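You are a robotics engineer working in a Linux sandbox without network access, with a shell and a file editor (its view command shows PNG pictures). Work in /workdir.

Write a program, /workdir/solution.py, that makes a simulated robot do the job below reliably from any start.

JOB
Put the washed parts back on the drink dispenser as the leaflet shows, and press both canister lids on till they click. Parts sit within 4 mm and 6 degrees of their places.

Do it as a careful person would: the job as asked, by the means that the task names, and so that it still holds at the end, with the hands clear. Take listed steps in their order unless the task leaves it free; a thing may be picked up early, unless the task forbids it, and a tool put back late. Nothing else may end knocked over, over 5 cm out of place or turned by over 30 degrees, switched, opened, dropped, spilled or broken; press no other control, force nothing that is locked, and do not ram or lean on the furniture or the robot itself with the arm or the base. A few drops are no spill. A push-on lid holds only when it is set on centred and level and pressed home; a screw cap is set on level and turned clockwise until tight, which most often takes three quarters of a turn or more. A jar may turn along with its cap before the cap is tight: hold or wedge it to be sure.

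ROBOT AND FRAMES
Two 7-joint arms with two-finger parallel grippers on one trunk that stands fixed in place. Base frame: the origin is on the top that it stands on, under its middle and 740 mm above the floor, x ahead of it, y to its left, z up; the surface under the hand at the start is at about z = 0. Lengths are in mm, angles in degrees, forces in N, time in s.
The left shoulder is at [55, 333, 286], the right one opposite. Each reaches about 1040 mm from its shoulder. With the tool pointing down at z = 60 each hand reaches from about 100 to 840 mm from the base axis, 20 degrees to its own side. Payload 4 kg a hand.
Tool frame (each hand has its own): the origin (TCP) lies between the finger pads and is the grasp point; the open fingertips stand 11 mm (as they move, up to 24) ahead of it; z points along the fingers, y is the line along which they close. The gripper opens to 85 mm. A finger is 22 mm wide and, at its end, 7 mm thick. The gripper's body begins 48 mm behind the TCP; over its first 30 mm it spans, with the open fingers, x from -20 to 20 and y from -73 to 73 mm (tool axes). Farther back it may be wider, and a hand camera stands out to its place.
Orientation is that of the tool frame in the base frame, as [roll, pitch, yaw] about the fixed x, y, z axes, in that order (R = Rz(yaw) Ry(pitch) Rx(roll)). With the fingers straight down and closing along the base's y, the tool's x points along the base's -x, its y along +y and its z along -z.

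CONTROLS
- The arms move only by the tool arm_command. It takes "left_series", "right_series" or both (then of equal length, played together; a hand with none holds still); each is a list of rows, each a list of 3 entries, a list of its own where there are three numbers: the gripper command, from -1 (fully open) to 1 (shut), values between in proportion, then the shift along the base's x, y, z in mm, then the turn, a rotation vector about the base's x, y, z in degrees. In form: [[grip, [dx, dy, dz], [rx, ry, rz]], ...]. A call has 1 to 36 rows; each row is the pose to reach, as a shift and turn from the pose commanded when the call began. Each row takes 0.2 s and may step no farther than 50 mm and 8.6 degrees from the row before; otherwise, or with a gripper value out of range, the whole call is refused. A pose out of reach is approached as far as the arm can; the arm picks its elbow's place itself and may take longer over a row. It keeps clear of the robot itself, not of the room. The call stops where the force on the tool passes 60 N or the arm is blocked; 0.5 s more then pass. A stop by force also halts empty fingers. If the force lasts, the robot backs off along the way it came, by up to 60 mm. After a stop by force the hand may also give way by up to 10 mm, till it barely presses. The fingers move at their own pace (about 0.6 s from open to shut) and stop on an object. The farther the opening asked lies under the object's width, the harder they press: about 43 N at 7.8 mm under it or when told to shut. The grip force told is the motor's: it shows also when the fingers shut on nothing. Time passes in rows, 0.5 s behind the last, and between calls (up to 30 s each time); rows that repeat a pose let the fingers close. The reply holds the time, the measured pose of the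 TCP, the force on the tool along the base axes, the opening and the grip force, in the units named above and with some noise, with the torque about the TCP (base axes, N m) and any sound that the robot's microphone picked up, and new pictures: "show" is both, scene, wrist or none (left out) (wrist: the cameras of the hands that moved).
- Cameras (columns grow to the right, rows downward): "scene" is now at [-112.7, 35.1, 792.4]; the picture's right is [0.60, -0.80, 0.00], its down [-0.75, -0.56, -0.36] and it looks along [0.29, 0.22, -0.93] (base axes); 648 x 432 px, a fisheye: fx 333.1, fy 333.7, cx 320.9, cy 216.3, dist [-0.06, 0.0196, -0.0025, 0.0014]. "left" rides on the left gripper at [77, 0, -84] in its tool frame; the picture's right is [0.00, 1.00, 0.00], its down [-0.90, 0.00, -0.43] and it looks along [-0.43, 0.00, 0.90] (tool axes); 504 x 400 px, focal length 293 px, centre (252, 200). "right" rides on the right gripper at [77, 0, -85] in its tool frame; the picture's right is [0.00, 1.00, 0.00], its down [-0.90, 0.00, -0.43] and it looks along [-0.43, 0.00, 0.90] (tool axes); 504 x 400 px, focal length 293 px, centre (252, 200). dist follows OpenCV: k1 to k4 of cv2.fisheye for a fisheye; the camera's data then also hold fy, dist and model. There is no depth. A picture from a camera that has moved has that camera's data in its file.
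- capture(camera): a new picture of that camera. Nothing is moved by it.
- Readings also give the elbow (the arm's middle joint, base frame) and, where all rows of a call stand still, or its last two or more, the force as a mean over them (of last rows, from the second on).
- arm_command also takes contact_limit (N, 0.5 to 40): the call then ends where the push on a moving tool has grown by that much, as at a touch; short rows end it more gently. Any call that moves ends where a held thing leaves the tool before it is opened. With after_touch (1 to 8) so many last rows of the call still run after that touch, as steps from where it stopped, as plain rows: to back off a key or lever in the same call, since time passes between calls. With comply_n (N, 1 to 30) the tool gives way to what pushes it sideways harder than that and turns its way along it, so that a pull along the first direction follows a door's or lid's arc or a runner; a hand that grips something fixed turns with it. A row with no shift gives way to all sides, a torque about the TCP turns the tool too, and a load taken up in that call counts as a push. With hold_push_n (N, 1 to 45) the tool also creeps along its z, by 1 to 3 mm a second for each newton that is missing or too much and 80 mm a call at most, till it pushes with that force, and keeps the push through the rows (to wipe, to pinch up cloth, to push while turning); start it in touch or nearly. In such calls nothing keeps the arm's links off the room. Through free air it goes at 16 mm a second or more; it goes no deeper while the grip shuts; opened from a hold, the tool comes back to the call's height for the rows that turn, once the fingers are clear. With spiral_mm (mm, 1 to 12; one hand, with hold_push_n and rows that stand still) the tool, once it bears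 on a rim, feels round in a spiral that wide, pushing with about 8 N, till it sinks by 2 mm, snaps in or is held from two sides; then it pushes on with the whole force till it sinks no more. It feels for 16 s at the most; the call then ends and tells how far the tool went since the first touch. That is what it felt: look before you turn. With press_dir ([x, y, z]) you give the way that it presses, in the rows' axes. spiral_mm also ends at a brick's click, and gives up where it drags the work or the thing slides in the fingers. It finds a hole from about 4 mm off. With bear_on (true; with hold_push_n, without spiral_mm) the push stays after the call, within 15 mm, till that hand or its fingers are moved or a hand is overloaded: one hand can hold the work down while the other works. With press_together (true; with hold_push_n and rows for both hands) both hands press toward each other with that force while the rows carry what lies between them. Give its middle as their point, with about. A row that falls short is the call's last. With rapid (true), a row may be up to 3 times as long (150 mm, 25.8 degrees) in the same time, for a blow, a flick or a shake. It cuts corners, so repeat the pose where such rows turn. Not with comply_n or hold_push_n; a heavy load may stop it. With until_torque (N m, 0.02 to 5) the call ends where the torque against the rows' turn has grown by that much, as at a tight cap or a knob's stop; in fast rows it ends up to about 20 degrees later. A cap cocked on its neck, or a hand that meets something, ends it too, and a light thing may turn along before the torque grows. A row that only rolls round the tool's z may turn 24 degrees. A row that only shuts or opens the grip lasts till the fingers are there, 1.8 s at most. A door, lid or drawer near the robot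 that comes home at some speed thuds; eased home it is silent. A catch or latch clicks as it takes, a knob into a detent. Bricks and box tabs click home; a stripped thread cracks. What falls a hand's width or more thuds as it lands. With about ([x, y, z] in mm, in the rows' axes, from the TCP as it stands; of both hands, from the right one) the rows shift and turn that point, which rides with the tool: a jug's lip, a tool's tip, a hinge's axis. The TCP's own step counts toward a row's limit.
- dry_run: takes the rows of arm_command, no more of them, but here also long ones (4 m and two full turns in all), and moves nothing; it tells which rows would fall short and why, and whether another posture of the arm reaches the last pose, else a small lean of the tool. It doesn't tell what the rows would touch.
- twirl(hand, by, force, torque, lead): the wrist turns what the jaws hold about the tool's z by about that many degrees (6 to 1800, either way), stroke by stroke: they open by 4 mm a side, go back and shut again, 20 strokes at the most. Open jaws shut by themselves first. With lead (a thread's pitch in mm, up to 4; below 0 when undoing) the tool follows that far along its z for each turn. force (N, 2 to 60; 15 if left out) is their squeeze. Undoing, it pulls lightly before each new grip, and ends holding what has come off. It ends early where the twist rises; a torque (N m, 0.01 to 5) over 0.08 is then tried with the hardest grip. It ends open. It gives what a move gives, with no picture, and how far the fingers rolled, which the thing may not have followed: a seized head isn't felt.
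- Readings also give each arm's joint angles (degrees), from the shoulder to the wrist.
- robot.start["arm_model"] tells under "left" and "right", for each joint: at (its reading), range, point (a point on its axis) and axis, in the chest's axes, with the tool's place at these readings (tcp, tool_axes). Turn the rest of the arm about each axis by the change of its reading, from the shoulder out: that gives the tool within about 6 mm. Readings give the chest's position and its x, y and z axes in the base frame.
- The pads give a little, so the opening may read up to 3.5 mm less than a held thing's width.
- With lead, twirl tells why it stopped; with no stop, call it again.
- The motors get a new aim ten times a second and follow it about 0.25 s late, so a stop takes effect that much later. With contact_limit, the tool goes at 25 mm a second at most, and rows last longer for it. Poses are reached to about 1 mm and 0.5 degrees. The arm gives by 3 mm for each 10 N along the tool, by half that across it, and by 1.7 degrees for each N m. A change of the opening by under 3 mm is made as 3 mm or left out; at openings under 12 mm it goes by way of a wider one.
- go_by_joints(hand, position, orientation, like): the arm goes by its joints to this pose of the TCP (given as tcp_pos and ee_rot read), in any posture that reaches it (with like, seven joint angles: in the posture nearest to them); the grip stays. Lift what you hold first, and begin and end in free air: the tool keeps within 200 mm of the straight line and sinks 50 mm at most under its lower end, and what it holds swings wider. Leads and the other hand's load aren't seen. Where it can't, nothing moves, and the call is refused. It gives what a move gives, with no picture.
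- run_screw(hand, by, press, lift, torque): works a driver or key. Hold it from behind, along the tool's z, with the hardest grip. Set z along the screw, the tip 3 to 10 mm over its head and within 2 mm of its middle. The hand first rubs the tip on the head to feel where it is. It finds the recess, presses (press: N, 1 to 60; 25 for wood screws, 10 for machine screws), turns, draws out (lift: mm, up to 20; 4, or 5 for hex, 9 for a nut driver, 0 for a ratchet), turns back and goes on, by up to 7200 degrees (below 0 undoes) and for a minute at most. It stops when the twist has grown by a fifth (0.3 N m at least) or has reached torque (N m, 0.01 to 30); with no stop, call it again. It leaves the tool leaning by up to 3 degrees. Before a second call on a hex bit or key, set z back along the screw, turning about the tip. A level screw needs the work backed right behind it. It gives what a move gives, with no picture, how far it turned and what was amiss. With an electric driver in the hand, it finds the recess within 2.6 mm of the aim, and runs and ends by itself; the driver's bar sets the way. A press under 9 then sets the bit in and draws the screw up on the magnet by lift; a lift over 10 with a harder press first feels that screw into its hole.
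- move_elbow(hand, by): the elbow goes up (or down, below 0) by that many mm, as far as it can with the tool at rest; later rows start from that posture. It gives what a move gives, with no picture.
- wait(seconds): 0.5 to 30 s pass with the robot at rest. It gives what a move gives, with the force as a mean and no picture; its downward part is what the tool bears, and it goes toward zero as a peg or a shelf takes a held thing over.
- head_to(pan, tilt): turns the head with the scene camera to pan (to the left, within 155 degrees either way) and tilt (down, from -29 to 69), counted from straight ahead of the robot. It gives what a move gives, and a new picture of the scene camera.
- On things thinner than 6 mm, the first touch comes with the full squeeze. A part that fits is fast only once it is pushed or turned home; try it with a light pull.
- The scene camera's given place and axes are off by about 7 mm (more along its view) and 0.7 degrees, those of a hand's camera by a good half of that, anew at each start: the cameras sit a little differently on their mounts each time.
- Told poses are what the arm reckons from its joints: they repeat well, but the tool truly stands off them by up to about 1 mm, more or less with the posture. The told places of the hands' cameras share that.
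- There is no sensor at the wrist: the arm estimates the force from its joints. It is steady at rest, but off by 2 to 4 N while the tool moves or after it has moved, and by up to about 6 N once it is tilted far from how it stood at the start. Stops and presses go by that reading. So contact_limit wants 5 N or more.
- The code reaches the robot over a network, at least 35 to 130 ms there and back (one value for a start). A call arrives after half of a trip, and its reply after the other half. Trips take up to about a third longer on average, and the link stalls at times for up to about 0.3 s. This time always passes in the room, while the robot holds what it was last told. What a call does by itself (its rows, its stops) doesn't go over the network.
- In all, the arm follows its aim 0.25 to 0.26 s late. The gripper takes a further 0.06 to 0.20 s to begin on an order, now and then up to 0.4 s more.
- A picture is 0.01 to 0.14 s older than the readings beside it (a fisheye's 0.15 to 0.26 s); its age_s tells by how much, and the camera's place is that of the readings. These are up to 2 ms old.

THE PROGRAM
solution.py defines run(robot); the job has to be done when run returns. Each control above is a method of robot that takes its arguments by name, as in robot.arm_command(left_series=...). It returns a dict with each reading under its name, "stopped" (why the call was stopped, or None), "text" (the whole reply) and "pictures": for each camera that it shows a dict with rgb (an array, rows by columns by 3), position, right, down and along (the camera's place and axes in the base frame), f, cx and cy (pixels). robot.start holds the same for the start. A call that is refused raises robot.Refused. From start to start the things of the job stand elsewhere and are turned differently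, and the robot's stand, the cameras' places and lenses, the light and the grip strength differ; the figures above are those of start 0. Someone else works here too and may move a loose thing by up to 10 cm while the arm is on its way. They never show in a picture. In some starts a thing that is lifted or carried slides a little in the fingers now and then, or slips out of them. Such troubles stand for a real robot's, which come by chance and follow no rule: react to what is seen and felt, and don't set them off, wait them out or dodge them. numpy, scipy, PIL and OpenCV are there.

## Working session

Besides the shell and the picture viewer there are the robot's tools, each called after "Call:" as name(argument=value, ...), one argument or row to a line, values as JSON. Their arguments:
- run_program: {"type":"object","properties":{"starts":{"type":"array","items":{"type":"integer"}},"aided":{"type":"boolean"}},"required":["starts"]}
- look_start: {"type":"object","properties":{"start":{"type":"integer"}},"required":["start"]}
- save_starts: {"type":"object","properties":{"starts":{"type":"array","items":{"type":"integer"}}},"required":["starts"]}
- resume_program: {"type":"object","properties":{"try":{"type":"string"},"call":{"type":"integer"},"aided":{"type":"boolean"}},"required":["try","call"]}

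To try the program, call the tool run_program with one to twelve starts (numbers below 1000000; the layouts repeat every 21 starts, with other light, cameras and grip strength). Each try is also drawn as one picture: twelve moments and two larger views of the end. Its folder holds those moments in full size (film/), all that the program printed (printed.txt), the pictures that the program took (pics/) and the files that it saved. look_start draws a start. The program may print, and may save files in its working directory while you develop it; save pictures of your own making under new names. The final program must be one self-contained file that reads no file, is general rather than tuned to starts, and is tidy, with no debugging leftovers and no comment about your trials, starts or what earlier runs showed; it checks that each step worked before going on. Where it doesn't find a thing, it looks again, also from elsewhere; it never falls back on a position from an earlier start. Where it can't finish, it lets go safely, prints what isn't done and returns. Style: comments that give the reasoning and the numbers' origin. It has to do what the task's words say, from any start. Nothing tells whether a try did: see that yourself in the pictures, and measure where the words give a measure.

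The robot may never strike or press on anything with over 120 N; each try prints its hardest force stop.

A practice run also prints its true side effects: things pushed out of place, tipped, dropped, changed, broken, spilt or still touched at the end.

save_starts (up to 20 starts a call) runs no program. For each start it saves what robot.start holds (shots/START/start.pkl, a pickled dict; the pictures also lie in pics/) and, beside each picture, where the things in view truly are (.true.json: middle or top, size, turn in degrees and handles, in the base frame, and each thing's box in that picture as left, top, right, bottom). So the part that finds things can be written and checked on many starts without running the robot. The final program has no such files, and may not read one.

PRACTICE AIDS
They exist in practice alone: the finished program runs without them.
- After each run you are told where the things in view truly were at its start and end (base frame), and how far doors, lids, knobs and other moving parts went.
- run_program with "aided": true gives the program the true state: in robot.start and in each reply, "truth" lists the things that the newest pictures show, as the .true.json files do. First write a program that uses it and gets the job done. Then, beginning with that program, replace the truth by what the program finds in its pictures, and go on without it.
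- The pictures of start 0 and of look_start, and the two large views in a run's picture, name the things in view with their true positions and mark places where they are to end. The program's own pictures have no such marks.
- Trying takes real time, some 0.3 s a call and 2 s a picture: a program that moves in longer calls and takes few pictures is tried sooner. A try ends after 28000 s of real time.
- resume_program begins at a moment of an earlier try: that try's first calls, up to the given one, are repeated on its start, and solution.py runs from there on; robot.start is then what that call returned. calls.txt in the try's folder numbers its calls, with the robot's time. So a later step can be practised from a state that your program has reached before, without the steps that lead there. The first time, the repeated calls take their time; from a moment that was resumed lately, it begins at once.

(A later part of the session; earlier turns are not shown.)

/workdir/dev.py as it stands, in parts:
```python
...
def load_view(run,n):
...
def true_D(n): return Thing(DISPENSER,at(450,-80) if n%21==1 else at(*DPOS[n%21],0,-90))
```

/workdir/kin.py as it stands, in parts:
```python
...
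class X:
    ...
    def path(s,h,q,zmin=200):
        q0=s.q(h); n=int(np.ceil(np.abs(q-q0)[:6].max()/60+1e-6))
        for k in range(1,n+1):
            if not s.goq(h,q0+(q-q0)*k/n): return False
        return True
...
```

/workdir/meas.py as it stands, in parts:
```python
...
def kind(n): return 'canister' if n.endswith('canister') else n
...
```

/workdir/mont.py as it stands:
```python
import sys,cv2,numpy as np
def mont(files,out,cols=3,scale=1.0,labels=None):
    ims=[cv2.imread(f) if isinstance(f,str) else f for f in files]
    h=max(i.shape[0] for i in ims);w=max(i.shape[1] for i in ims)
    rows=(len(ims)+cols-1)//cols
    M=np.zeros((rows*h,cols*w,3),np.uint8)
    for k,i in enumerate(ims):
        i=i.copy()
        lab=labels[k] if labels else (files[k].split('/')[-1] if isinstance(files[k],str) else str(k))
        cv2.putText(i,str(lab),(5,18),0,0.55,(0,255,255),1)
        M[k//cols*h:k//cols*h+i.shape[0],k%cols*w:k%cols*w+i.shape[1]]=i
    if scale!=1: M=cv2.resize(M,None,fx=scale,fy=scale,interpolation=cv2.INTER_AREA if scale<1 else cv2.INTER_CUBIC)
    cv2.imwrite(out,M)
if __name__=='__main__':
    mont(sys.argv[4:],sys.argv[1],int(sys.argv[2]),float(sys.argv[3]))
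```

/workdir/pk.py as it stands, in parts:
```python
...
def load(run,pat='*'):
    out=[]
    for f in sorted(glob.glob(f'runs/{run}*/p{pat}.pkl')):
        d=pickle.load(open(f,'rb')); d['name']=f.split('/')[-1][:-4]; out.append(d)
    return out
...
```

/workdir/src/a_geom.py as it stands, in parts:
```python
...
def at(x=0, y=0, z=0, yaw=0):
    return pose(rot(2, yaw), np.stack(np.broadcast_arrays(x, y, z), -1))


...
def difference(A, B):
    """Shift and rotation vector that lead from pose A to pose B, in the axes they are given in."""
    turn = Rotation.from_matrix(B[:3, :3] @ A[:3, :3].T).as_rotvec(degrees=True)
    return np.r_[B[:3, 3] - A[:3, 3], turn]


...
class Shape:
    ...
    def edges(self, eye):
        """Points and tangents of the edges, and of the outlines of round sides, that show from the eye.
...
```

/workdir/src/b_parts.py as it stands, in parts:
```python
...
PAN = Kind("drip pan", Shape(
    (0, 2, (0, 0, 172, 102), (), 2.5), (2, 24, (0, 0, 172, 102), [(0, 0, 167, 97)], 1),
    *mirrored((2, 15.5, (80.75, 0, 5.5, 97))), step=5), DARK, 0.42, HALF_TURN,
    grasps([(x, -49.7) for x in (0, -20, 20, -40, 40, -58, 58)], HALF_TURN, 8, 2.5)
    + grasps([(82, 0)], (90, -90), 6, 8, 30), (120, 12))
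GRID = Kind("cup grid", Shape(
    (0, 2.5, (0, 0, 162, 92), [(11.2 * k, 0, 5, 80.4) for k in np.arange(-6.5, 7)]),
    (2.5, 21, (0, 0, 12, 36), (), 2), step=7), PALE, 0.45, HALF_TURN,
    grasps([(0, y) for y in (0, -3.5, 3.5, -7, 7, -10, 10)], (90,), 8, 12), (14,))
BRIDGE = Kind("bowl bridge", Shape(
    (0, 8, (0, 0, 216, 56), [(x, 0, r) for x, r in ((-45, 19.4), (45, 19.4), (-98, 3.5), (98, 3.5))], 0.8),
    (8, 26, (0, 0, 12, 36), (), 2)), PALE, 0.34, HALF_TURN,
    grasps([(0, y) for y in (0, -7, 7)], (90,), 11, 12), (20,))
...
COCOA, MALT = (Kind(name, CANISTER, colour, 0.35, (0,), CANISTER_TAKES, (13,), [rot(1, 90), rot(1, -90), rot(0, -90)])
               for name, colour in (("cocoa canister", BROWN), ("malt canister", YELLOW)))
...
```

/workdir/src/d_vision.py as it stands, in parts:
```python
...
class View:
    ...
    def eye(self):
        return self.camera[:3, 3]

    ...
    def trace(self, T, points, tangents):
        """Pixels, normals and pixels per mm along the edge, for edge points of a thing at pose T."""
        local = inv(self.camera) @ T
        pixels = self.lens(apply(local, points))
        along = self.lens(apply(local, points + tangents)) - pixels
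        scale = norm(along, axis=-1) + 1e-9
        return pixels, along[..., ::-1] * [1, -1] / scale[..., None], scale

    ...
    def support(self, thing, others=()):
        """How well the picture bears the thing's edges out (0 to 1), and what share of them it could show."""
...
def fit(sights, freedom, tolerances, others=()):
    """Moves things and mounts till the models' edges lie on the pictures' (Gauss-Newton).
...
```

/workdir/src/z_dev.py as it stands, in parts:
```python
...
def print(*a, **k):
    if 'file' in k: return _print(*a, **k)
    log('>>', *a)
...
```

```bash
cd /workdir; cat src/h_job.py src/z_dev.py; cat lg.sh edit.py dev.py
```

```text
# ---------------------------------------------------------------------------------- the job

TOUCH = 8  # N: a stop at this push is clear of the arm's 2 to 4 N of force error, and harms nothing
PRESS = 36  # N: push fits go home under 6 to 30 N

# How a part may slide and pivot between the jaws (tool frame), and how it may sit amiss (its own frame).
PIVOTS = nudge([(x, 0, z, 0, turn, 0) for x in range(-8, 9, 2) for z in range(-6, 15, 2) for turn in range(-30, 31, 3)])
PERCHES = nudge([(x, y, z, a, b, 0) for x in range(-6, 7, 3) for y in range(-6, 7, 3) for z in range(3, 19, 3)
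                 for a in range(-12, 13, 4) for b in range(-12, 13, 4)])
# Where to try a part that lands on a rim; the tightest seats have 1 mm of play to each side.
PECKS = [(0, 0), (0, 0), (1.5, 0), (-1.5, 0), (0, 1.5), (0, -1.5), (1.5, 1.5), (-1.5, -1.5), (1.5, -1.5), (-1.5, 1.5)]


class Job:
    """Takes the leaflet's steps one by one."""

    def __init__(self, robot):
        self.body = Body(robot)
        self.room, self.scout = self.body.room, Scout(self.body)

    def plan(self, things, goal, rise=30):
        plans = [self.room.transfer(hand, thing, goal, rise) for thing in things for hand in self.body.hands]
        return min(filter(None, plans), key=lambda plan: plan.cost, default=None)

    def approach(self, hand, thing, way):
        """Goes down to a grasp, looking on the way whether the part still lies there; gives the way as it went."""
        body, kind, planned = self.body, thing.kind, thing.T
        others = [other for other in self.room.things if other is not thing]
        tools, freedom = np.array(way.tools), [1, 1, 0, 0, 0, 1] if thing.loose else [2] * 6
        for leg in (slice(0), slice(None, 1, -1), slice(1, None, -1)):  # at the top, 24 mm short, at the part
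            if len(tools[leg]) and body.glide(hand, tools[leg], contact_limit=TOUCH):
                self.room.snags.append((hand, tools[0]))
                body.back_out(hand, tools)
                raise Trouble(f"the hand did not get down to the {kind.name}")
            view, top = body.look(hand), not len(tools[leg])
            if top and thing.loose:
                there = self.scout.refresh(view, thing)
                thing.T = kind.nearest_turn(thing.T, planned)
            else:
                trial = Thing(kind, thing.T)
                fit([(trial, view)], {trial: freedom}, [5, 3, 2, 2, 1.5, 1.5], others)
                there = view.support(trial, others)[0] > 0.6 * kind.least
                print("   below", view.support(trial, others), difference(thing.T, trial.T))
                thing.T = trial.T if there else thing.T
            if not there and (top or not thing.loose):
                self.room.things.remove(thing)
                body.lost = thing
            if not (there and near(planned, thing.T, 6, 6)):
                body.back_out(hand, tools)
                raise Trouble(f"the {kind.name} is not where it was")
            tools = thing.T @ inv(planned) @ np.array(way.tools)
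        return tools

    def take(self, plan):
        """Picks the part up and brings it out into free air."""
        body, hand, thing, grasp, way = self.body, plan.hand, plan.thing, plan.grasp, plan.take
        body.travel(hand, way.joints[-1], way.joints)
        body.grip(hand, reaching(grasp.width)[1])
        tools = self.approach(hand, thing, way)
        body.grip(hand, 0)
        if not max(grasp.width - 4, 0.8) < hand.width < grasp.width + 3:
            body.grip(hand, reaching(grasp.width)[1])
            body.back_out(hand, tools)
            raise Trouble(f"the fingers did not close on the {thing.kind.name}")
        self.room.things.remove(thing)
        # The jaws centre the part and turn it square to them; what else the hand is off by stays.
        off = difference(np.eye(4), inv(hand.tool) @ tools[0]) * [1, 0, 1, 0, 1, 0]
        hand.load, hand.grasp, hand.grasped = Thing(thing.kind, nudge(off) @ inv(grasp.tool)), grasp, hand.width
        stopped = body.glide(hand, tools[1:])
        if stopped:
            raise Trouble(f"lifting the {thing.kind.name} {stopped}")

    def measure(self, hand, beneath=()):
        """One picture shows the held part and what it goes on, so that errors of the camera cancel."""
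        view, load, tool = self.body.look(hand), hand.load, hand.tool
        part = Thing(load.kind, tool @ load.T)
        things = self.room.things + [part]
        closing = load.T[1, :3] ** 2  # the jaws fix all but sliding between them and pivoting about their line
        held, slid, pivoted = ([*(shift - (shift - 0.5) * closing), *(pivot * closing + 0.05)]
                               for shift, pivot in ((0.5, 0), (1, 0), (2, 2)))
        contact = at(z=fingertip(hand.width) - 5)
        sunk = shifted(part.T, np.arange(2, 13)[:, None] * [0, 0, -1])
        turned = tool @ contact @ PIVOTS @ inv(hand.grasp.tool @ contact)
        support, _ = locate(view, part, things, held, [(sunk, slid, 0.03), (turned, pivoted, 0.1)])
        load.T = inv(tool) @ part.T
        fit([(thing, view) for thing in beneath], {thing: [1, 1, 0, 0, 0, 0.3] for thing in beneath},
            [5, 3, 2, 2, 1.5, 1.5], things)
        return support

    def lower(self, hand, way, goal, beneath, stages):
        """Brings the load down a way, measuring it again at some heights; tells whether it arrived."""
        body, start = self.body, hand.load.T

        def aim(height=0):
            return shifted(hand.load.kind.nearest_turn(goal(), way.tools[0] @ start) @ inv(hand.load.T), (0, 0, height))

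        def aligned(height):
            for _ in range(3):
                self.measure(hand, beneath)
                if not near(aim(), way.tools[0], 8, 5):  # the way was not planned for this
                    return False
                if near(hand.tool, aim(height), 0.7, 0.5):
                    break
                body.glide(hand, [aim(height)] * 2, contact_limit=TOUCH)
            return True

        self.measure(hand, beneath)
        if not near(aim(), way.tools[0], 8, 5):
            return False
        path = [T for T in aim() @ inv(way.tools[0]) @ np.array(way.tools[::-1]) if T[2, 3] > aim(stages[0])[2, 3]]
        for height in stages:
            if body.glide(hand, path + [aim(height)], contact_limit=TOUCH) or not aligned(height):
                return False
            path = []
        # Where the part lands on a rim, it is lifted and tried again a little to each side.
        for count, (x, y) in enumerate(PECKS):
            aside = goal()[:3, :3] @ (x, y, 0)
            if count:
                body.glide(hand, [shifted(hand.tool, (0, 0, 4)), shifted(aim(hand.tool[2, 3] + 4 - aim()[2, 3]), aside)])
            body.glide(hand, [shifted(aim(-3), aside)], step=3, contact_limit=TOUCH)
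            self.measure(hand, beneath)
            print(hand.load.kind.name, "peck", x, y, "short", difference(aim(), hand.tool))
            if not near(aim(), way.tools[0], 8, 5):
                return False
            if hand.tool[2, 3] - aim()[2, 3] < 2.5:
                return True
        return False

    def deliver(self, hand, way, goal, beneath=(), stages=(20,)):
        """Sets the load down at a goal and lets go. If it shifts in the jaws, the way there is planned anew."""
        body, kind = self.body, hand.load.kind
        for _ in range(3):
            body.travel(hand, way.joints[-1], way.joints)
            if self.lower(hand, way, goal, beneath, stages):
                thing, hand.load = Thing(kind, hand.tool @ hand.load.T), None
                self.room.things.append(thing)
                body.grip(hand, parting(hand.grasped)[1])
                body.glide(hand, hand.tool @ inv(way.tools[0]) @ np.array(way.tools[1:]))
                return thing
            self.room.snags.append((hand, way.tools[0]))
            body.back_out(hand, np.array(way.tools))
            way = self.room.way_to(hand, goal(), stages[0])
            if way is None:
                break
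        raise Trouble(f"the {kind.name} could not be set down")

    def set_aside(self, hand):
        """Frees a hand by setting its load down on the counter."""
        for place in self.room.free_places(hand.load.kind, hand.tool[:3, 3])[:200]:
            way = self.room.way_to(hand, place, 30)
            if way:
                self.deliver(hand, way, lambda: place).T = place
                return
        raise Trouble(f"there is no place for the {hand.load.kind.name}")

    def relay(self, thing, goal):
        """Moves a part that no single grasp brings to its goal to a place from which one does."""
        kind, found = thing.kind, []
        self.room.things.remove(thing)
        for place in self.room.free_places(kind, (thing.T[:3, 3] + goal[:3, 3]) / 2):
            second = self.plan([Thing(kind, place)], goal, kind.stages[0])
            first = second and self.plan([thing], place)
            if first:
                found.append((first.cost + second.cost, first, place))
                if len(found) == 6:
                    break
        self.room.things.append(thing)
        if not found:
            raise Trouble(f"no grasp takes the {kind.name} to its place")
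        _, plan, place = min(found, key=lambda item: item[0])
        self.take(plan)
        self.deliver(plan.hand, plan.put, lambda: place).T = place

    def fit_in(self, plan, seat):
        """Takes a part to its seat, which is measured on what the part rests on."""
        kind = plan.thing.kind
        beneath = [self.room.dispenser]
        beneath += [thing for thing in self.room.things if thing.kind in RESTS_ON.get(kind, ())
                    and thing.seat is not None and abs(thing.seat[0, 3] - seat[0, 3]) < 50]
        base = beneath[-1]
        self.take(plan)
        thing = self.deliver(plan.hand, plan.put, lambda: base.T @ inv(base.seat) @ seat, beneath, kind.stages)
        self.inspect(plan.hand, thing, seat)
        if kind is LID:
            self.press(plan.hand, thing)
        thing.seat = seat

    def inspect(self, hand, thing, seat):
        """Looks whether a part that was let go has sunk into its seat."""
        view, D, kind = self.body.look(hand), self.room.dispenser, thing.kind
        yaw = yaw_of(D.T if len(kind.turns) > 4 else kind.nearest_turn(thing.T, D.T))
        thing.T = at(*thing.T[:2, 3], seat[2, 3], yaw)
        support, amiss = locate(view, thing, self.room.things, [2, 2, 0, 0, 0, 2],
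                                [(thing.T @ PERCHES, [2, 2, 2, 2, 2, 2], 0.1)])
        print("   sits", difference(seat, inv(D.T) @ thing.T), round(support, 2), amiss)
        if not near(D.T @ seat, thing.T, 6, 5) or amiss:
            raise Trouble(f"the {kind.name} does not sit in its place")

    def press(self, hand, lid):
        """Presses the lid's middle with the shut fingertips till it clicks."""
        body, R, clicks = self.body, hand.tool[:3, :3], self.body.clicks
        gate = hand.tool
        body.grip(hand, 0)
        corner = R @ [11 * -np.sign(R[2, 0]) * (abs(R[2, 0]) > 0.1), 0, fingertip(0)]  # the lowest, if it leans
        touch = pose(R, apply(lid.T, np.array([0, 0, 19]))[0] - corner)
        body.glide(hand, [shifted(touch, (0, 0, 15)), shifted(touch, (0, 0, 4))], contact_limit=TOUCH)
        # The arm gives by 3 mm for each 10 N; 1 mm rows keep the push from overshooting.
        body.glide(hand, [shifted(touch, (0, 0, -15))], step=1, contact_limit=PRESS)
        print("pressed", hand.force, body.clicks - clicks)
        body.glide(hand, [shifted(touch, (0, 0, 15)), gate])
        if body.clicks == clicks:
            raise Trouble("the lid did not click")

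    def step(self, kind, seat):
        """One step of the leaflet. After any trouble, it goes on from what is then known."""
        for _ in range(10):
            try:
                for hand in self.body.hands:
                    self.body.rise(hand)
                    if hand.load:
                        self.set_aside(hand)
                if self.body.lost:
                    lost, self.body.lost = self.body.lost, None
                    self.scout.recover(lost)
                things = [thing for thing in self.room.things if thing.kind is kind and thing.seat is None]
                if not things:
                    self.scout.survey()
                    if kind in self.scout.missing(self.room.things):
                        return False
                    continue
                things = [thing for thing in things if not thing.loose] or things  # one that lies amiss comes first
                goal = self.room.dispenser.T @ seat
                plan = self.plan(things, goal, kind.stages[0])
                if plan:
                    self.fit_in(plan, seat)
                    return True
                self.relay(min(things, key=lambda thing: norm(thing.T[:3, 3] - goal[:3, 3])), goal)
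            except Trouble as trouble:
                print(trouble)
        return False


def run(robot):
    job = Job(robot)
    job.scout.find_all()
    for number, (kind, seat) in enumerate(STEPS):
        if not job.step(kind, seat):
            print("Not done:", ", ".join(kind.name for kind, _ in STEPS[number:]))
            return
import pickle, time, os
np.set_printoptions(precision=1, suppress=True, linewidth=200)
LOG = open('log.txt', 'w')
def log(*a): LOG.write(' '.join(map(str, a)).replace('np.float64', '').replace('array', '').replace('([', '[').replace('])', ']') + '\n'); LOG.flush()
class Spy:
    def __init__(s, robot):
        s._r = robot; s.start = robot.start; s.Refused = robot.Refused; s.n = 0; s.truth = robot.start.get('truth'); s.t0 = time.time()
    def __getattr__(s, name):
        def call(**k):
            short = {a: (f'{len(v)} rows to {v[-1][0]:.2f} {np.array(v[-1][1])} {np.array(v[-1][2])}' if a.endswith('series') else np.array(v) if isinstance(v, list) else v) for a, v in k.items() if a != 'show'}
            try: r = getattr(s._r, name)(**k)
            except s.Refused as e:
                log('  REFUSED', name, short, e); raise
            s.n += 1
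            h = k.get('hand') or ('left' if 'left_series' in k else 'right' if 'right_series' in k else None)
            log(f'  #{s.n} {time.time()-s.t0:.0f}s t={r.get("time")}', name, *[f'{a}={v}' for a, v in short.items()], *(['->', np.array(r[h + '_tcp_pos']), 'q', np.array(r[h + '_joint angles']).round(), 'w', r[h + '_gripper_width'], 'F', np.array(r[h + '_wrist_force'])] if h else []), r.get('stopped') or '', *re.findall('heard:.*', r['text']))
            if r.get('pictures'): s.truth = r.get('truth')
            s.last = r
            return r
        return call
_view = Body.view
NV = [0]
def view(self, picture, hand=None):
    v = _view(self, picture, hand); v.n = NV[0]; NV[0] += 1
    side = [hand.side if hand else 'scene']
    pickle.dump(dict(picture=picture, told=v.told, side=side[0], mount=v.mount.T, balls=v.balls, fingers=hand and (hand.width, v.fingers[0].T), truth=self.robot.truth, things=[(t.kind.name, t.T, t.seat) for t in self.room.things],
                     grasp=hand and hand.grasp and tuple(hand.grasp), hands=[(h.side, h.q, h.tool, h.width, h.load and (h.load.kind.name, h.load.T)) for h in self.hands]), open(f'v{v.n:03d}.pkl', 'wb'))
    log('  view', v.n, side[0], v.eye)
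    return v
Body.view = view
_print = print
def print(*a, **k):
    if 'file' in k: return _print(*a, **k)
    log('>>', *a)
def true_pose(t):
    T = at(*t['centre'][:2], t.get('foot_top_z', [0])[0], t['yaw'])
    return T @ at(0, 27) if t['name'] in ('cocoa canister', 'malt canister') else T
def versus(robot, thing, T=None):
    T = thing.T if T is None else T
    c = [t for t in robot.truth or [] if t['name'].endswith(thing.kind.name)]
    if not c: return None
    t = min(c, key=lambda t: norm(true_pose(t)[:3, 3] - T[:3, 3]))
    return difference(thing.kind.nearest_turn(true_pose(t), T), T)[[0, 1, 2, 5]], t['tilt']
def wrap(cls, name, after):
    f = getattr(cls, name)
    def g(self, *a, **k):
        t0 = time.time(); r = f(self, *a, **k); after(self, r, time.time() - t0, *a); return r
    setattr(cls, name, g)
wrap(Scout, 'leaflet_in', lambda s, r, dt, *a: log('leaflet', r[0], r[1] and r[1].T[:3, 3]))
wrap(Scout, 'sightings', lambda s, r, dt, *a: log(f'sightings {dt:.1f}s', [(t.kind.name.split()[-1], round(float(w), 1), t.T[:2, 3].round().tolist()) for w, t in r]))
wrap(Scout, 'find_all', lambda s, r, dt: log('FOUND', *[f'\n   {t.kind.name} {t.T[:3, 3]} {yaw_of(t.T):.1f}' for t in s.room.things], *[difference(np.eye(4), h.mount.T).round(2).tolist() for h in s.body.hands]))
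wrap(Scout, 'refresh', lambda s, r, dt, v, t=None: t and log(f'refresh {dt:.1f}s', r, t.kind.name, t.T[:3, 3], np.array(v.support(t, s.room.things)).round(2).tolist(), versus(s.body.robot, t)))
wrap(Job, 'plan', lambda s, r, dt, *a: r and log(f'PLAN {dt:.1f}s', r and (r.hand.side, r.thing.kind.name, round(float(r.cost)), r.grasp.tool[:3, 3], r.grasp.tool[:3, 2].round(2).tolist(), r.take.joints[0], r.put.joints[0])))
wrap(Job, 'measure', lambda s, r, dt, h, b=(): log(f'measure {dt:.1f}s sup {r:.2f} in hand', inv(h.load.T)[:3, 3], Rotation.from_matrix(h.load.T[:3, :3]).as_euler('zxy', degrees=True), 'err', versus(s.body.robot, h.load, h.tool @ h.load.T), *[(t.kind.name.split()[-1], (versus(s.body.robot, t) or [0])[0]) for t in b]))
_run = run
def run(robot):
    pickle.dump(robot.start, open('start.pkl', 'wb'))
    _run(Spy(robot))
wrap(Scout, 'fallen_in', lambda s, r, dt, *a: log(f'fallen {dt:.1f}s', round(float(r[0]), 2), r[1] and (r[1].T[:3, 3], r[1].T[:3, 2].round(2).tolist(), versus(s.body.robot, r[1]))))
DROPS = {}
_take = Job.take
def take(self, plan):
    _take(self, plan)
    how = DROPS.pop(plan.thing.kind.name, None)
    if how:
        b, h = self.body, plan.hand
        if how == 'mid':
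            path = self.room.route(h, plan.put.joints[-1], whole=False)
            b.travel(h, path[0] if len(path) > 1 else (h.q + path[0]) / 2)
        if how == 'put': b.travel(h, plan.put.joints[-1])
        if how == 'tilt': b.glide(h, [h.tool @ pose(rot(1, 25))])
        log('>> FORCED DROP', how, h.tool[:3, 3])
        b.grip(h, h.grasped + 12); b.grip(h, 0)
Job.take = take
#!/bin/bash
# lg.sh RUN [pattern] : compact log
grep -v "^sightings" runs/$1/log.txt | sed -e 's/  */ /g' -e 's/\[ /[/g' -e 's/like=\[[^]]*\]//' -e 's/orientation=\[[^]]*\]//' -e 's/position=\[[^]]*\]//' -e 's/np.float[0-9]*//g' -e 's/arm_command //' -e 's/go_by_joints hand=/J /' -e 's/_series=/ /' -e 's/contact_limit/cl/' -e 's/ t=[0-9.None]*//' | grep -E "${2:-.}"
def sub(f,a,b,n=1):
    f='/workdir/src/'+f+'.py' if '/' not in f and not f.endswith('.py') else f
    s=open(f).read(); assert s.count(a)>=1,(f,a); open(f,'w').write(s.replace(a,b) if n==0 else s.replace(a,b,n))
def cut(f,a,b,new):
    f='/workdir/src/'+f+'.py' if '/' not in f and not f.endswith('.py') else f
    s=open(f).read(); i=s.index(a); j=s.index(b,i) if b else len(s); open(f,'w').write(s[:i]+new+s[j:])
import sys,re,pickle,json,glob,time,os
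exec(''.join(open(f).read() for f in sorted(glob.glob('/workdir/src/[a-y]_*.py'))))
from mont import mont
np.set_printoptions(precision=1,suppress=True,linewidth=200)
def bright(rgb,g=0.7):
    a=rgb[...,::-1].astype(float); return np.clip((a/np.percentile(a,99.5))**g*255,0,255).astype(np.uint8)
def draw(view,rgb,things,z=2,others=(),cols=None):
    im=cv2.resize(bright(rgb),None,fx=z,fy=z,interpolation=cv2.INTER_CUBIC)
    for k,t in enumerate(things):
        P,_,_=view.edges(t,others)
        for u in (view.project(apply(t.T,P))+.5)*z-.5:
            cv2.circle(im,(int(u[0]*16),int(u[1]*16)),10,cols[k] if cols else (0,255,0),-1,cv2.LINE_AA,4)
    return im
def balls_of(r,arms):
    B=[HEAD_POST]
    for s,a in arms.items():
        T,C=a.forward(np.array(r[s+'_joint angles'])); H=hand_balls(r[s+'_gripper_width'])
        B+=[a.column,np.c_[C,a.LINK_RADII],np.c_[apply(T,H[:,:3]),H[:,3]]]
    return np.concatenate(B)
KINDS={k.name:k for k in (PAN,GRID,BRIDGE,FUNNEL,HOOD,ROTOR,COCOA,MALT,LID,LEAFLET)}; KINDS['drink dispenser']=DISPENSER
def true_thing(t):
    k=KINDS.get(t['name'])
    if k is None: return None
    T=at(*t['centre'][:2],t['foot_top_z'][0] if 'foot_top_z' in t else 0,t['yaw'])
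    if k in (COCOA,MALT): T=T@at(0,27)
    if k is LEAFLET: T=T@EASEL
    return Thing(k,T)
LAY=pickle.load(open('/workdir/layouts.pkl','rb'))
def layout(n):
    out=[]
    for t in map(true_thing,LAY[n%21]):
        if t and not any(u.kind is t.kind and norm(u.T[:3,3]-t.T[:3,3])<20 for u in out): out.append(t)
    return out
KINDS['dispenser']=DISPENSER
def load_view(run,n):
    d=pickle.load(open(sorted(glob.glob(f'/workdir/runs/{run}*/v{n:03d}.pkl'),key=len)[0],'rb')); m=Mount(); m.T=d['mount']
    v=View(d['picture'],d.get('told',told_pose(d['picture'])),m,d['balls'],[pads(*d['fingers'])] if d.get('fingers') else []); v.side=d['side']; v.rgb=d['picture']['rgb']; v.truth=d['truth']; v.things=[]
    for name,T,seat in d['things']: t=Thing(KINDS[name],T); t.seat=seat; v.things.append(t)
    v.held=None
    for side,q,tool,w,load in d['hands']:
        if side==d['side']:
            v.tool=tool; v.q=q; v.width=w
            if load: v.held=Thing(KINDS[load[0]],tool@load[1])
    return v
def load_state(run,n):
    """A Body-like state from a saved view."""
    f=sorted(glob.glob(f'/workdir/runs/{run}*/v{n:03d}.pkl'),key=len)[0]; d=pickle.load(open(f,'rb')); st=pickle.load(open(os.path.dirname(f)+'/start.pkl','rb'))
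    b=Body(type('R',(),dict(start=st))); b.room.floor=0; b.scout=Scout(b)
    for name,T,seat in d['things']: t=Thing(KINDS[name],T); t.seat=seat; b.room.things.append(t)
    b.room.dispenser=b.room.things[0]
    for h,(side,q,tool,w,load) in zip(b.hands,d['hands']):
        h.q,h.tool,h.width=q,tool,w
        if load: h.load=Thing(KINDS[load[0]],load[1]); h.grasped=w
    return b
DPOS={0:(270,300),20:(270,300),2:(270,350),13:(270,350),17:(270,350),4:(270,600),7:(270,600),12:(270,500),3:(320,650),8:(320,650),11:(320,650),16:(320,650),19:(320,550),15:(320,450),5:(320,350),6:(320,350),9:(320,350),14:(320,350),18:(320,300),10:(320,250)}
def true_D(n): return Thing(DISPENSER,at(450,-80) if n%21==1 else at(*DPOS[n%21],0,-90))
```

```bash
cd /workdir; ls runs | tail -30; nproc; cat > /tmp/t22.py <<'E'
import sys; sys.path.insert(0,'/workdir')
from dev import *
# dispenser fit in measure views: amount visible vs error
import builtins
rng=np.random.default_rng(0)
for run in sys.argv[1:]:
    n0=int(run.split('start')[1])
    for f in sorted(glob.glob(f'/workdir/runs/{run}/v*.pkl')):
        n=int(f[-7:-4]); d=pickle.load(open(f,'rb'))
        if d['side']=='scene' or not any(h[0]==d['side'] and h[4] for h in d['hands']): continue
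        v=load_view(run,n); D=v.things[0]; TD=true_D(n0).T
        if v.held.kind not in (PAN,GRID,BRIDGE,COCOA): continue
        things=v.things+[v.held]; out=[]
        for k in range(4):
            D.T=TD@at(*rng.normal(0,.7,2),0,rng.normal(0,.15))
            fit([(D,v)],{D:[1,1,0,0,0,.3]},[5,3,2,2,1.5,1.5],things); out.append(difference(np.eye(4),inv(TD)@D.T)[[0,1,5]])
        p,t,sh=v.edges(D,things); s=v.support(D,things)[0]
        px=v.trace(D.T,p,t)[2].sum()*6 if len(p) else 0
        print(run,n,v.held.kind.name,'z',round(v.held.T[2,3]),'pts',len(p),'px',round(px),'sup %.2f'%s,np.mean(out,0),np.std(out,0))
E
python3 /tmp/t22.py 021_start19 021_start1 021_start4 021_start15 | grep -E "pan|grid"
```

```text
002_start1
004_start0
005_start0
006_start1
007_start2
008_start2
009_start2
010_start0
010_start1
011_start0
012_start0
013_start0
014_start0
015_start10
016_start2
017_start12
017_start2
018_start1
018_start15
018_start19
018_start4
019_start15
020_start3
021_start1
021_start15
021_start19
021_start4
2
021_start19 10 drip pan z 193 pts 0 px 0 sup 0.00 [ 0.  -0.1  0. ] [0.6 0.4 0.1]
021_start19 11 drip pan z 131 pts 51 px 325 sup 0.29 [-1.1 -0.8 -0. ] [0.9 0.1 0.1]
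021_start19 12 drip pan z 132 pts 54 px 348 sup 0.38 [-1.2 -1.4 -0. ] [0.4 0.1 0.1]
021_start19 13 drip pan z 132 pts 52 px 331 sup 0.43 [-0.7 -0.7  0.2] [0.5 0.2 0.1]
021_start19 14 drip pan z 192 pts 0 px 0 sup 0.00 [0.  0.1 0. ] [0.9 0.6 0.1]
021_start19 15 drip pan z 114 pts 326 px 1373 sup 0.54 [ 0.4 -0.4  0.1] [0.2 0.2 0.1]
021_start19 16 drip pan z 116 pts 366 px 1538 sup 0.53 [0.7 0.1 0.1] [0.1 0.2 0.1]
021_start19 17 drip pan z 20 pts 280 px 1322 sup 0.56 [1.1 0.3 0.1] [0.1 0.2 0.1]
021_start19 18 drip pan z -2 pts 223 px 1055 sup 0.51 [1.2 0.4 0.1] [0.1 0.2 0.1]
021_start19 22 drip pan z 192 pts 3 px 25 sup 0.00 [-0.1  0.1  0.1] [0.9 0.4 0.1]
021_start19 23 drip pan z 132 pts 39 px 227 sup 0.68 [-0.6  0.  -0. ] [0.6 0.1 0.1]
021_start19 24 drip pan z 132 pts 16 px 85 sup 0.47 [-0.1 -0.6 -0.1] [0.9 0.1 0.1]
021_start19 25 drip pan z 132 pts 86 px 578 sup 0.54 [ 0.2 -0.5 -0. ] [0.2 0.1 0.1]
021_start19 26 drip pan z 192 pts 3 px 25 sup 0.00 [-0.5  0.  -0. ] [0.7 0.2 0.2]
021_start19 27 drip pan z 113 pts 0 px 0 sup 0.00 [ 0.6 -0.  -0. ] [0.4 0.8 0.1]
021_start19 28 drip pan z 21 pts 0 px 0 sup 0.00 [-0.2 -0.4  0. ] [0.1 0.9 0.1]
021_start19 29 drip pan z 20 pts 0 px 0 sup 0.00 [ 0.3 -0.4 -0. ] [0.7 0.6 0.1]
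021_start19 30 drip pan z 0 pts 0 px 0 sup 0.00 [0.  0.2 0. ] [0.6 0.8 0.1]
021_start19 34 drip pan z 193 pts 3 px 28 sup 0.00 [ 0.5  0.2 -0.1] [0.9 0.3 0. ]
021_start19 35 drip pan z 131 pts 57 px 429 sup 0.43 [-0.7 -0.5 -0.1] [0.3 0.5 0.3]
021_start19 36 drip pan z 114 pts 112 px 536 sup 0.60 [-0.5 -0.1 -0.1] [0.1 0.2 0.1]
021_start19 37 drip pan z 21 pts 8 px 67 sup 0.00 [ 0.1 -0.1  0. ] [0.6 1.  0.1]
021_start19 38 drip pan z 21 pts 8 px 67 sup 0.00 [ 0.2 -0.  -0.1] [1.1 0.6 0. ]
021_start19 39 drip pan z 20 pts 8 px 67 sup 0.00 [ 0.2 -0.2 -0.2] [0.4 0.3 0.1]
021_start19 40 drip pan z 2 pts 0 px 0 sup 0.00 [-0.5  0.1  0. ] [0.4 0.6 0.1]
021_start19 44 drip pan z 192 pts 106 px 547 sup 0.65 [-1.  -0.7  0.1] [0.7 0.2 0.1]
021_start19 45 drip pan z 132 pts 92 px 611 sup 0.59 [-0.9 -1.1  0. ] [0.1 0.2 0. ]
021_start19 46 drip pan z 24 pts 69 px 796 sup 0.51 [-0.8 -0.2 -0.1] [0.3 0.3 0. ]
021_start19 47 drip pan z 25 pts 64 px 754 sup 0.52 [-0.6 -0.6  0.1] [0.8 0.1 0.1]
021_start19 48 drip pan z 24 pts 64 px 761 sup 0.43 [ 0.8 -0.1 -0.1] [0.8 0.5 0.2]
021_start19 49 drip pan z 12 pts 57 px 767 sup 0.57 [-0.8 -0.  -0.1] [0.1 0.6 0.1]
021_start19 54 cup grid z 113 pts 56 px 377 sup 0.46 [-0.3 -0.3  0.1] [0.1 0.2 0.1]
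021_start19 55 cup grid z 20 pts 17 px 137 sup 0.23 [-0.3 -0.5 -0. ] [0.3 0.4 0.1]
021_start19 56 cup grid z 20 pts 18 px 146 sup 0.11 [ 0.4 -0.2  0. ] [0.9 0.9 0.2]
021_start19 57 cup grid z 21 pts 18 px 147 sup 0.20 [ 0.4 -0.  -0.2] [0.6 0.4 0.2]
021_start19 58 cup grid z 1 pts 8 px 62 sup 0.00 [-0.5  0.9  0. ] [0.2 0.6 0.1]
021_start19 62 cup grid z 184 pts 285 px 1400 sup 0.46 [-0.2 -0.1  0. ] [0.  0.3 0.1]
021_start19 63 cup grid z 42 pts 210 px 2092 sup 0.46 [-0.4  0.1 -0. ] [0.  0.5 0. ]
021_start19 64 cup grid z 42 pts 209 px 2071 sup 0.46 [-0.1 -0.2 -0.1] [0.1 0.6 0. ]
021_start19 65 cup grid z 41 pts 208 px 2081 sup 0.31 [-0.5 -0.5 -0.1] [0.2 1.1 0.2]
021_start19 66 cup grid z 29 pts 192 px 2081 sup 0.43 [-0.2  0.2 -0. ] [0.1 0.2 0. ]
021_start1 17 drip pan z 113 pts 0 px 0 sup 0.00 [-0.4 -0.2 -0.1] [0.6 0.6 0.1]
021_start1 18 drip pan z 20 pts 0 px 0 sup 0.00 [ 0.2 -0.  -0. ] [0.9 0.6 0.1]
021_start1 19 drip pan z 20 pts 0 px 0 sup 0.00 [-0.1 -0.1  0. ] [0.3 1.1 0.2]
021_start1 20 drip pan z 20 pts 0 px 0 sup 0.00 [-0.6 -0.3  0.1] [0.6 0.6 0.1]
021_start1 21 drip pan z -1 pts 0 px 0 sup 0.00 [-0.2 -0.2 -0. ] [1.  0.2 0.1]
021_start1 25 drip pan z 191 pts 201 px 1224 sup 0.45 [-0.4 -1.2 -0. ] [0.1 0.1 0. ]
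021_start1 26 drip pan z 132 pts 151 px 1062 sup 0.45 [-0.  -1.1 -0.3] [0.1 0.1 0. ]
021_start1 27 drip pan z 24 pts 84 px 1085 sup 0.55 [ 0.5 -0.1 -0. ] [0.4 0.  0. ]
021_start1 28 drip pan z 24 pts 83 px 1065 sup 0.56 [ 0.6 -0.1  0.1] [0.8 0.1 0.1]
021_start1 29 drip pan z 11 pts 76 px 1082 sup 0.58 [ 0.1 -0.1 -0. ] [0.6 0.  0. ]
021_start1 34 cup grid z 184 pts 289 px 1350 sup 0.50 [-0.4 -0.1 -0.1] [0.  0.5 0. ]
021_start1 35 cup grid z 42 pts 198 px 2056 sup 0.31 [-0.5  0.1 -0.1] [0.1 0.1 0.1]
021_start1 36 cup grid z 42 pts 205 px 2152 sup 0.35 [-0.4  0.1 -0.1] [0.2 0.4 0.2]
021_start1 37 cup grid z 29 pts 181 px 2059 sup 0.20 [-0.4  0.2 -0.2] [0.2 0.2 0.1]
021_start4 12 drip pan z 192 pts 2 px 17 sup 0.00 [-0.1 -0.1  0. ] [0.6 0.2 0.1]
021_start4 13 drip pan z 132 pts 70 px 446 sup 0.63 [ 0.4  0.6 -0. ] [0.1 0.1 0. ]
021_start4 14 drip pan z 132 pts 70 px 448 sup 0.61 [ 0.6  0.8 -0.1] [0.2 0.2 0.1]
021_start4 15 drip pan z 132 pts 70 px 451 sup 0.63 [ 0.5  0.9 -0.2] [0.3 0.1 0.1]
021_start4 16 drip pan z 25 pts 69 px 811 sup 0.45 [0.2 0.4 0.2] [0.1 0.2 0. ]
021_start4 17 drip pan z 24 pts 49 px 657 sup 0.54 [ 0.7 -0.2 -0.3] [0.4 0.2 0.1]
021_start4 18 drip pan z 23 pts 57 px 780 sup 0.51 [0.7 0.3 0. ] [0.4 0.3 0.3]
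021_start4 19 drip pan z 12 pts 44 px 666 sup 0.35 [-0.4 -0.3 -0.1] [0.9 0.3 0.1]
021_start4 29 cup grid z 184 pts 295 px 1474 sup 0.49 [ 0.7  0.1 -0. ] [0.2 0.4 0.1]
021_start4 30 cup grid z 42 pts 216 px 2035 sup 0.34 [ 0.3 -0.4 -0.1] [0.1 1.1 0. ]
021_start4 31 cup grid z 41 pts 216 px 2030 sup 0.47 [ 0.4 -0.4 -0. ] [0.1 0.1 0. ]
021_start4 32 cup grid z 29 pts 202 px 2056 sup 0.46 [ 0.2  0.4 -0. ] [0.1 0.5 0.1]
021_start15 8 drip pan z 191 pts 4 px 33 sup 0.00 [ 0.2  0.1 -0.1] [0.5 0.3 0.1]
021_start15 9 drip pan z 132 pts 107 px 690 sup 0.44 [-0.4 -0.2  0. ] [0.4 0.3 0.2]
021_start15 10 drip pan z 132 pts 108 px 721 sup 0.48 [-0.2 -0.5 -0.2] [0.2 0.1 0.1]
021_start15 11 drip pan z 24 pts 61 px 776 sup 0.47 [-0.1  0.3 -0. ] [0.6 0.  0.1]
021_start15 12 drip pan z 24 pts 58 px 719 sup 0.43 [-0.4  0.6 -0. ] [0.3 0.  0.1]
021_start15 13 drip pan z 11 pts 62 px 847 sup 0.47 [-0.2  0.3 -0.1] [0.8 0.  0.2]
021_start15 19 cup grid z 184 pts 302 px 1434 sup 0.39 [0.7 0.4 0.2] [0.  0.1 0. ]
021_start15 20 cup grid z 42 pts 219 px 2013 sup 0.36 [0.4 0.  0.1] [0.1 0.6 0.1]
021_start15 21 cup grid z 41 pts 220 px 2030 sup 0.38 [0.3 0.  0.1] [0.2 0.5 0.1]
021_start15 22 cup grid z 29 pts 204 px 2033 sup 0.36 [0.4 0.4 0.2] [0.1 0.2 0.1]
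```

```bash
cd /workdir; for r in 017_start12 017_start2 018_start1 018_start15 018_start19 018_start4 019_start15 020_start3 021_start1 021_start15 021_start19 021_start4; do echo $r $(grep -A1 "^FOUND" runs/$r/log.txt | tail -1); done; ./lg.sh 021_start19 ">>|PLAN" | grep -v -E "trials|below" | head -40 | cut -c1-200
```

```text
017_start12 dispenser [269.3 500.8 -0. ] -90.0
017_start2 dispenser [269.8 349.1 -0. ] -90.1
018_start1
018_start15 dispenser [320.6 449.6 -0. ] -90.0
018_start19
018_start4 dispenser [270. 598.9 -0. ] -90.1
019_start15
020_start3
021_start1 dispenser [449.8 -81. 0. ] -0.0
021_start15 dispenser [321. 448.6 -0. ] -89.9
021_start19 dispenser [319.7 550.9 -0. ] -89.7
021_start4 dispenser [269.4 599.5 -0. ] -89.9
PLAN 0.6s ('left', 'drip pan', 60, [-5.4, -49.7, 34.7], [0.41, 0.0, -0.91], [14.3, 34.7, 0. , 143.7, -28.3, 25.3, -1.8], [-65.8, 38.1, 0. , 118.2, -13.4, 46.6, -13.3])
>> the drip pan could not be set down
>> drip pan peck 0 0 short [0. -0.1 -1.6 0.2 0.7 0.2]
PLAN 0.5s ('left', 'drip pan', 34, [-2.8, -49.7, 34.1], [0.21, 0.0, -0.98], [-100.5, 33.6, 0. , 128.8, -31.6, 23. , -49.9], [-61.5, 31.8, 0. , 127.9, -11. , 31.4, -18.6])
>> the drip pan could not be set down
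>> drip pan peck 0 0 short [0.3 -0.1 0.5 0.4 -0.2 0. ]
PLAN 0.5s ('left', 'drip pan', 37, [0. , -49.7, 32.3], [0.0, 0.0, -1.0], [-93.6, 37.9, 0. , 113.6, -0. , 28.5, 48.8], [-54.5, 27.7, 0. , 137.9, -0. , 14.4, -35.3])
>> the drip pan could not be set down
>> drip pan peck 0 0 short [-0.7 0.4 -1.1 0.1 0.3 0.1]
PLAN 0.5s ('left', 'drip pan', 38, [-2.8, -49.7, 34.1], [0.21, -0.0, -0.98], [-79.8, 39.9, 0. , 109.9, 21.3, 34.2, -118.4], [-61.2, 31.8, 0. , 128. , -11.2, 31.3, 161.2])
>> drip pan peck 0 0 short [0.3 0. 0.3 0.1 0.1 -0.3]
>> sits [-0.4 -0.5 0. -0. -0. -0.2] 0.62 0
PLAN 0.4s ('left', 'cup grid', 35, [0. , -10. , 32.5], [0.0, 0.0, -1.0], [-2.8, 29.6, 0. , 140.7, 0. , 9.7, 92.6], [-48.2, 26.3, 0. , 132.9, 0. , 20.8, -132. ])
PLAN 0.6s ('right', 'cup grid', 19, [0. , 2.8, 34.3], [-0.0, -0.21, -0.98], [71.2, 60.1, 0. , 60.2, -5.3, 48.5, 22.8], [66.9, 64.7, 0. , 49.5, -5.8, 54.9, 26.1])
PLAN 0.4s ('left', 'cup grid', 42, [-0. , -2.8, 34.3], [0.0, 0.21, -0.98], [5.6, 31.3, 0. , 137.6, -3.1, 23.1, -2.8], [-57.5, 25. , 0. , 139.3, -48.2, 13.6, -75.8])
PLAN 0.6s ('right', 'cup grid', 16, [0. , 0. , 32.5], [0.0, 0.0, -1.0], [73. , 70.6, 0. , 34.8, -0. , 74.6, -162.2], [71.5, 64. , 0. , 50. , 0. , 65.9, 108.7])
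PLAN 0.4s ('left', 'cup grid', 47, [-0. , -2.8, 34.3], [0.0, 0.21, -0.98], [-4.5, 30.6, 0. , 141.3, -24.7, 18.9, -16.5], [-57.5, 25. , 0. , 139.3, -48.2, 13.6, -75.8])
PLAN 0.7s ('right', 'cup grid', 16, [0. , 0. , 32.5], [0.0, 0.0, -1.0], [73. , 70.6, 0. , 34.8, -0. , 74.6, -162.2], [71.5, 64. , 0. , 50. , 0. , 65.9, 153.7])
PLAN 0.4s ('left', 'cup grid', 65, [-0. , -9.8, 34.3], [0.0, 0.21, -0.98], [-9.7, 41.9, -50. , 144.4, 74.3, 42.6, -16.1], [-58.8, 24.8, 0. , 139.9, -49.3, 13.5, -73.4])
PLAN 0.6s ('right', 'cup grid', 16, [0. , 0. , 32.5], [0.0, 0.0, -1.0], [73. , 70.6, 0. , 34.8, -0. , 74.6, -162.2], [71.5, 64. , 0. , 50. , 0. , 65.9, 18.7])
PLAN 0.4s ('left', 'cup grid', 44, [-0. , -2.8, 34.3], [0.0, 0.21, -0.98], [16.2, 30.9, 0. , 139.4, 16.2, 21. , 13. ], [-57.5, 25. , 0. , 139.3, -48.2, 13.6, -75.8])
PLAN 0.6s ('right', 'cup grid', 15, [0. , 0. , 32.5], [0.0, 0.0, -1.0], [73. , 70.6, 0. , 34.8, -0. , 74.6, -162.2], [71.5, 64. , 0. , 50. , 0. , 65.9, 63.7])
PLAN 0.4s ('left', 'cup grid', 34, [0. , -10. , 32.5], [0.0, 0.0, -1.0], [5.8, 30. , 0. , 138.7, 0. , 11.3, -5.9], [-48.2, 26.3, 0. , 132.9, 0. , 20.8, -132. ])
PLAN 0.6s ('right', 'cup grid', 16, [0. , 0. , 32.5], [0.0, 0.0, -1.0], [73. , 70.6, 0. , 34.8, -0. , 74.6, -162.2], [67.5, 67.1, 0. , 42.9, 0. , 70. , 112.7])
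>> cup grid peck 0 0 short [-0. 0.6 1.5 0.1 -0. -0.2]
PLAN 0.4s ('left', 'cup grid', 34, [0. , -10. , 32.5], [0.0, 0.0, -1.0], [5.8, 30. , 0. , 138.7, 0. , 11.3, -5.9], [-48.2, 26.3, 0. , 132.9, 0. , 20.8, -132. ])
>> cup grid peck 0 0 short [-0.7 -0.5 1.1 0.1 -0.2 0. ]
>> sits [-3.3 0.2 0. -0. -0. 0. ] 0.82 0
PLAN 0.3s ('left', 'bowl bridge', 43, [-0. , 1.5, 37.9], [0.0, 0.41, -0.91], [-45.3, 34. , 0. , 143.5, 43.7, 25.7, 4.2], [-32.2, 26.4, 0. , 107.3, 13.6, 67.5, 24.7])
>> bowl bridge peck 0 0 short [0.2 -0.3 -0.1 0. 0. -0.1]
>> sits [0. 0.4 0. -0. -0. 0. ] 0.59 0
PLAN 1.0s ('left', 'mixing funnel', 25, [0. , 0. , 56.4], [0.0, 0.0, -1.0], [-38.1, 52.5, 0. , 71.6, 0. , 55.9, 23.1], [-49.7, 16.1, 0. , 116.1, -0. , 47.8, 19.6])
>> mixing funnel peck 0 0 short [1. 1.1 -0.2 0. 0.1 0.1]
>> sits [-0.4 1.3 0. -0. -0. 0. ] 0.58 0
PLAN 0.6s ('left', 'mixing funnel', 31, [-2. , 0. , 58.3], [0.21, 0.0, -0.98], [-54.3, 71.2, 0. , 29.9, 11.4, 74.2, 111.7], [-26.8, 13.1, 0. , 121.8, 12.7, 52.4, 48.5])
>> mixing funnel peck 0 0 short [0.6 0.2 -0.1 -0.3 -0. -0.1]
>> sits [0.2 0.7 0. -0. -0. 0. ] 0.61 0
PLAN 0.7s ('left', 'steam hood', 23, [0. , 0. , 29.4], [0.0, 0.0, -1.0], [-86. , 58.5, 0. , 63.6, -0. , 57.9, 56. ], [-49.7, 15. , 0. , 115.2, -0. , 49.9, 34.3])
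>> steam hood peck 0 0 short [0.4 -0.2 -0.5 0. 0.1 -0. ]
>> sits [-0.3 1.8 0. 0. 0. -0. ] 0.59 0grep: runs/019_start15/log.txt: No such file or directory
grep: runs/020_start3/log.txt: No such file or directory
```

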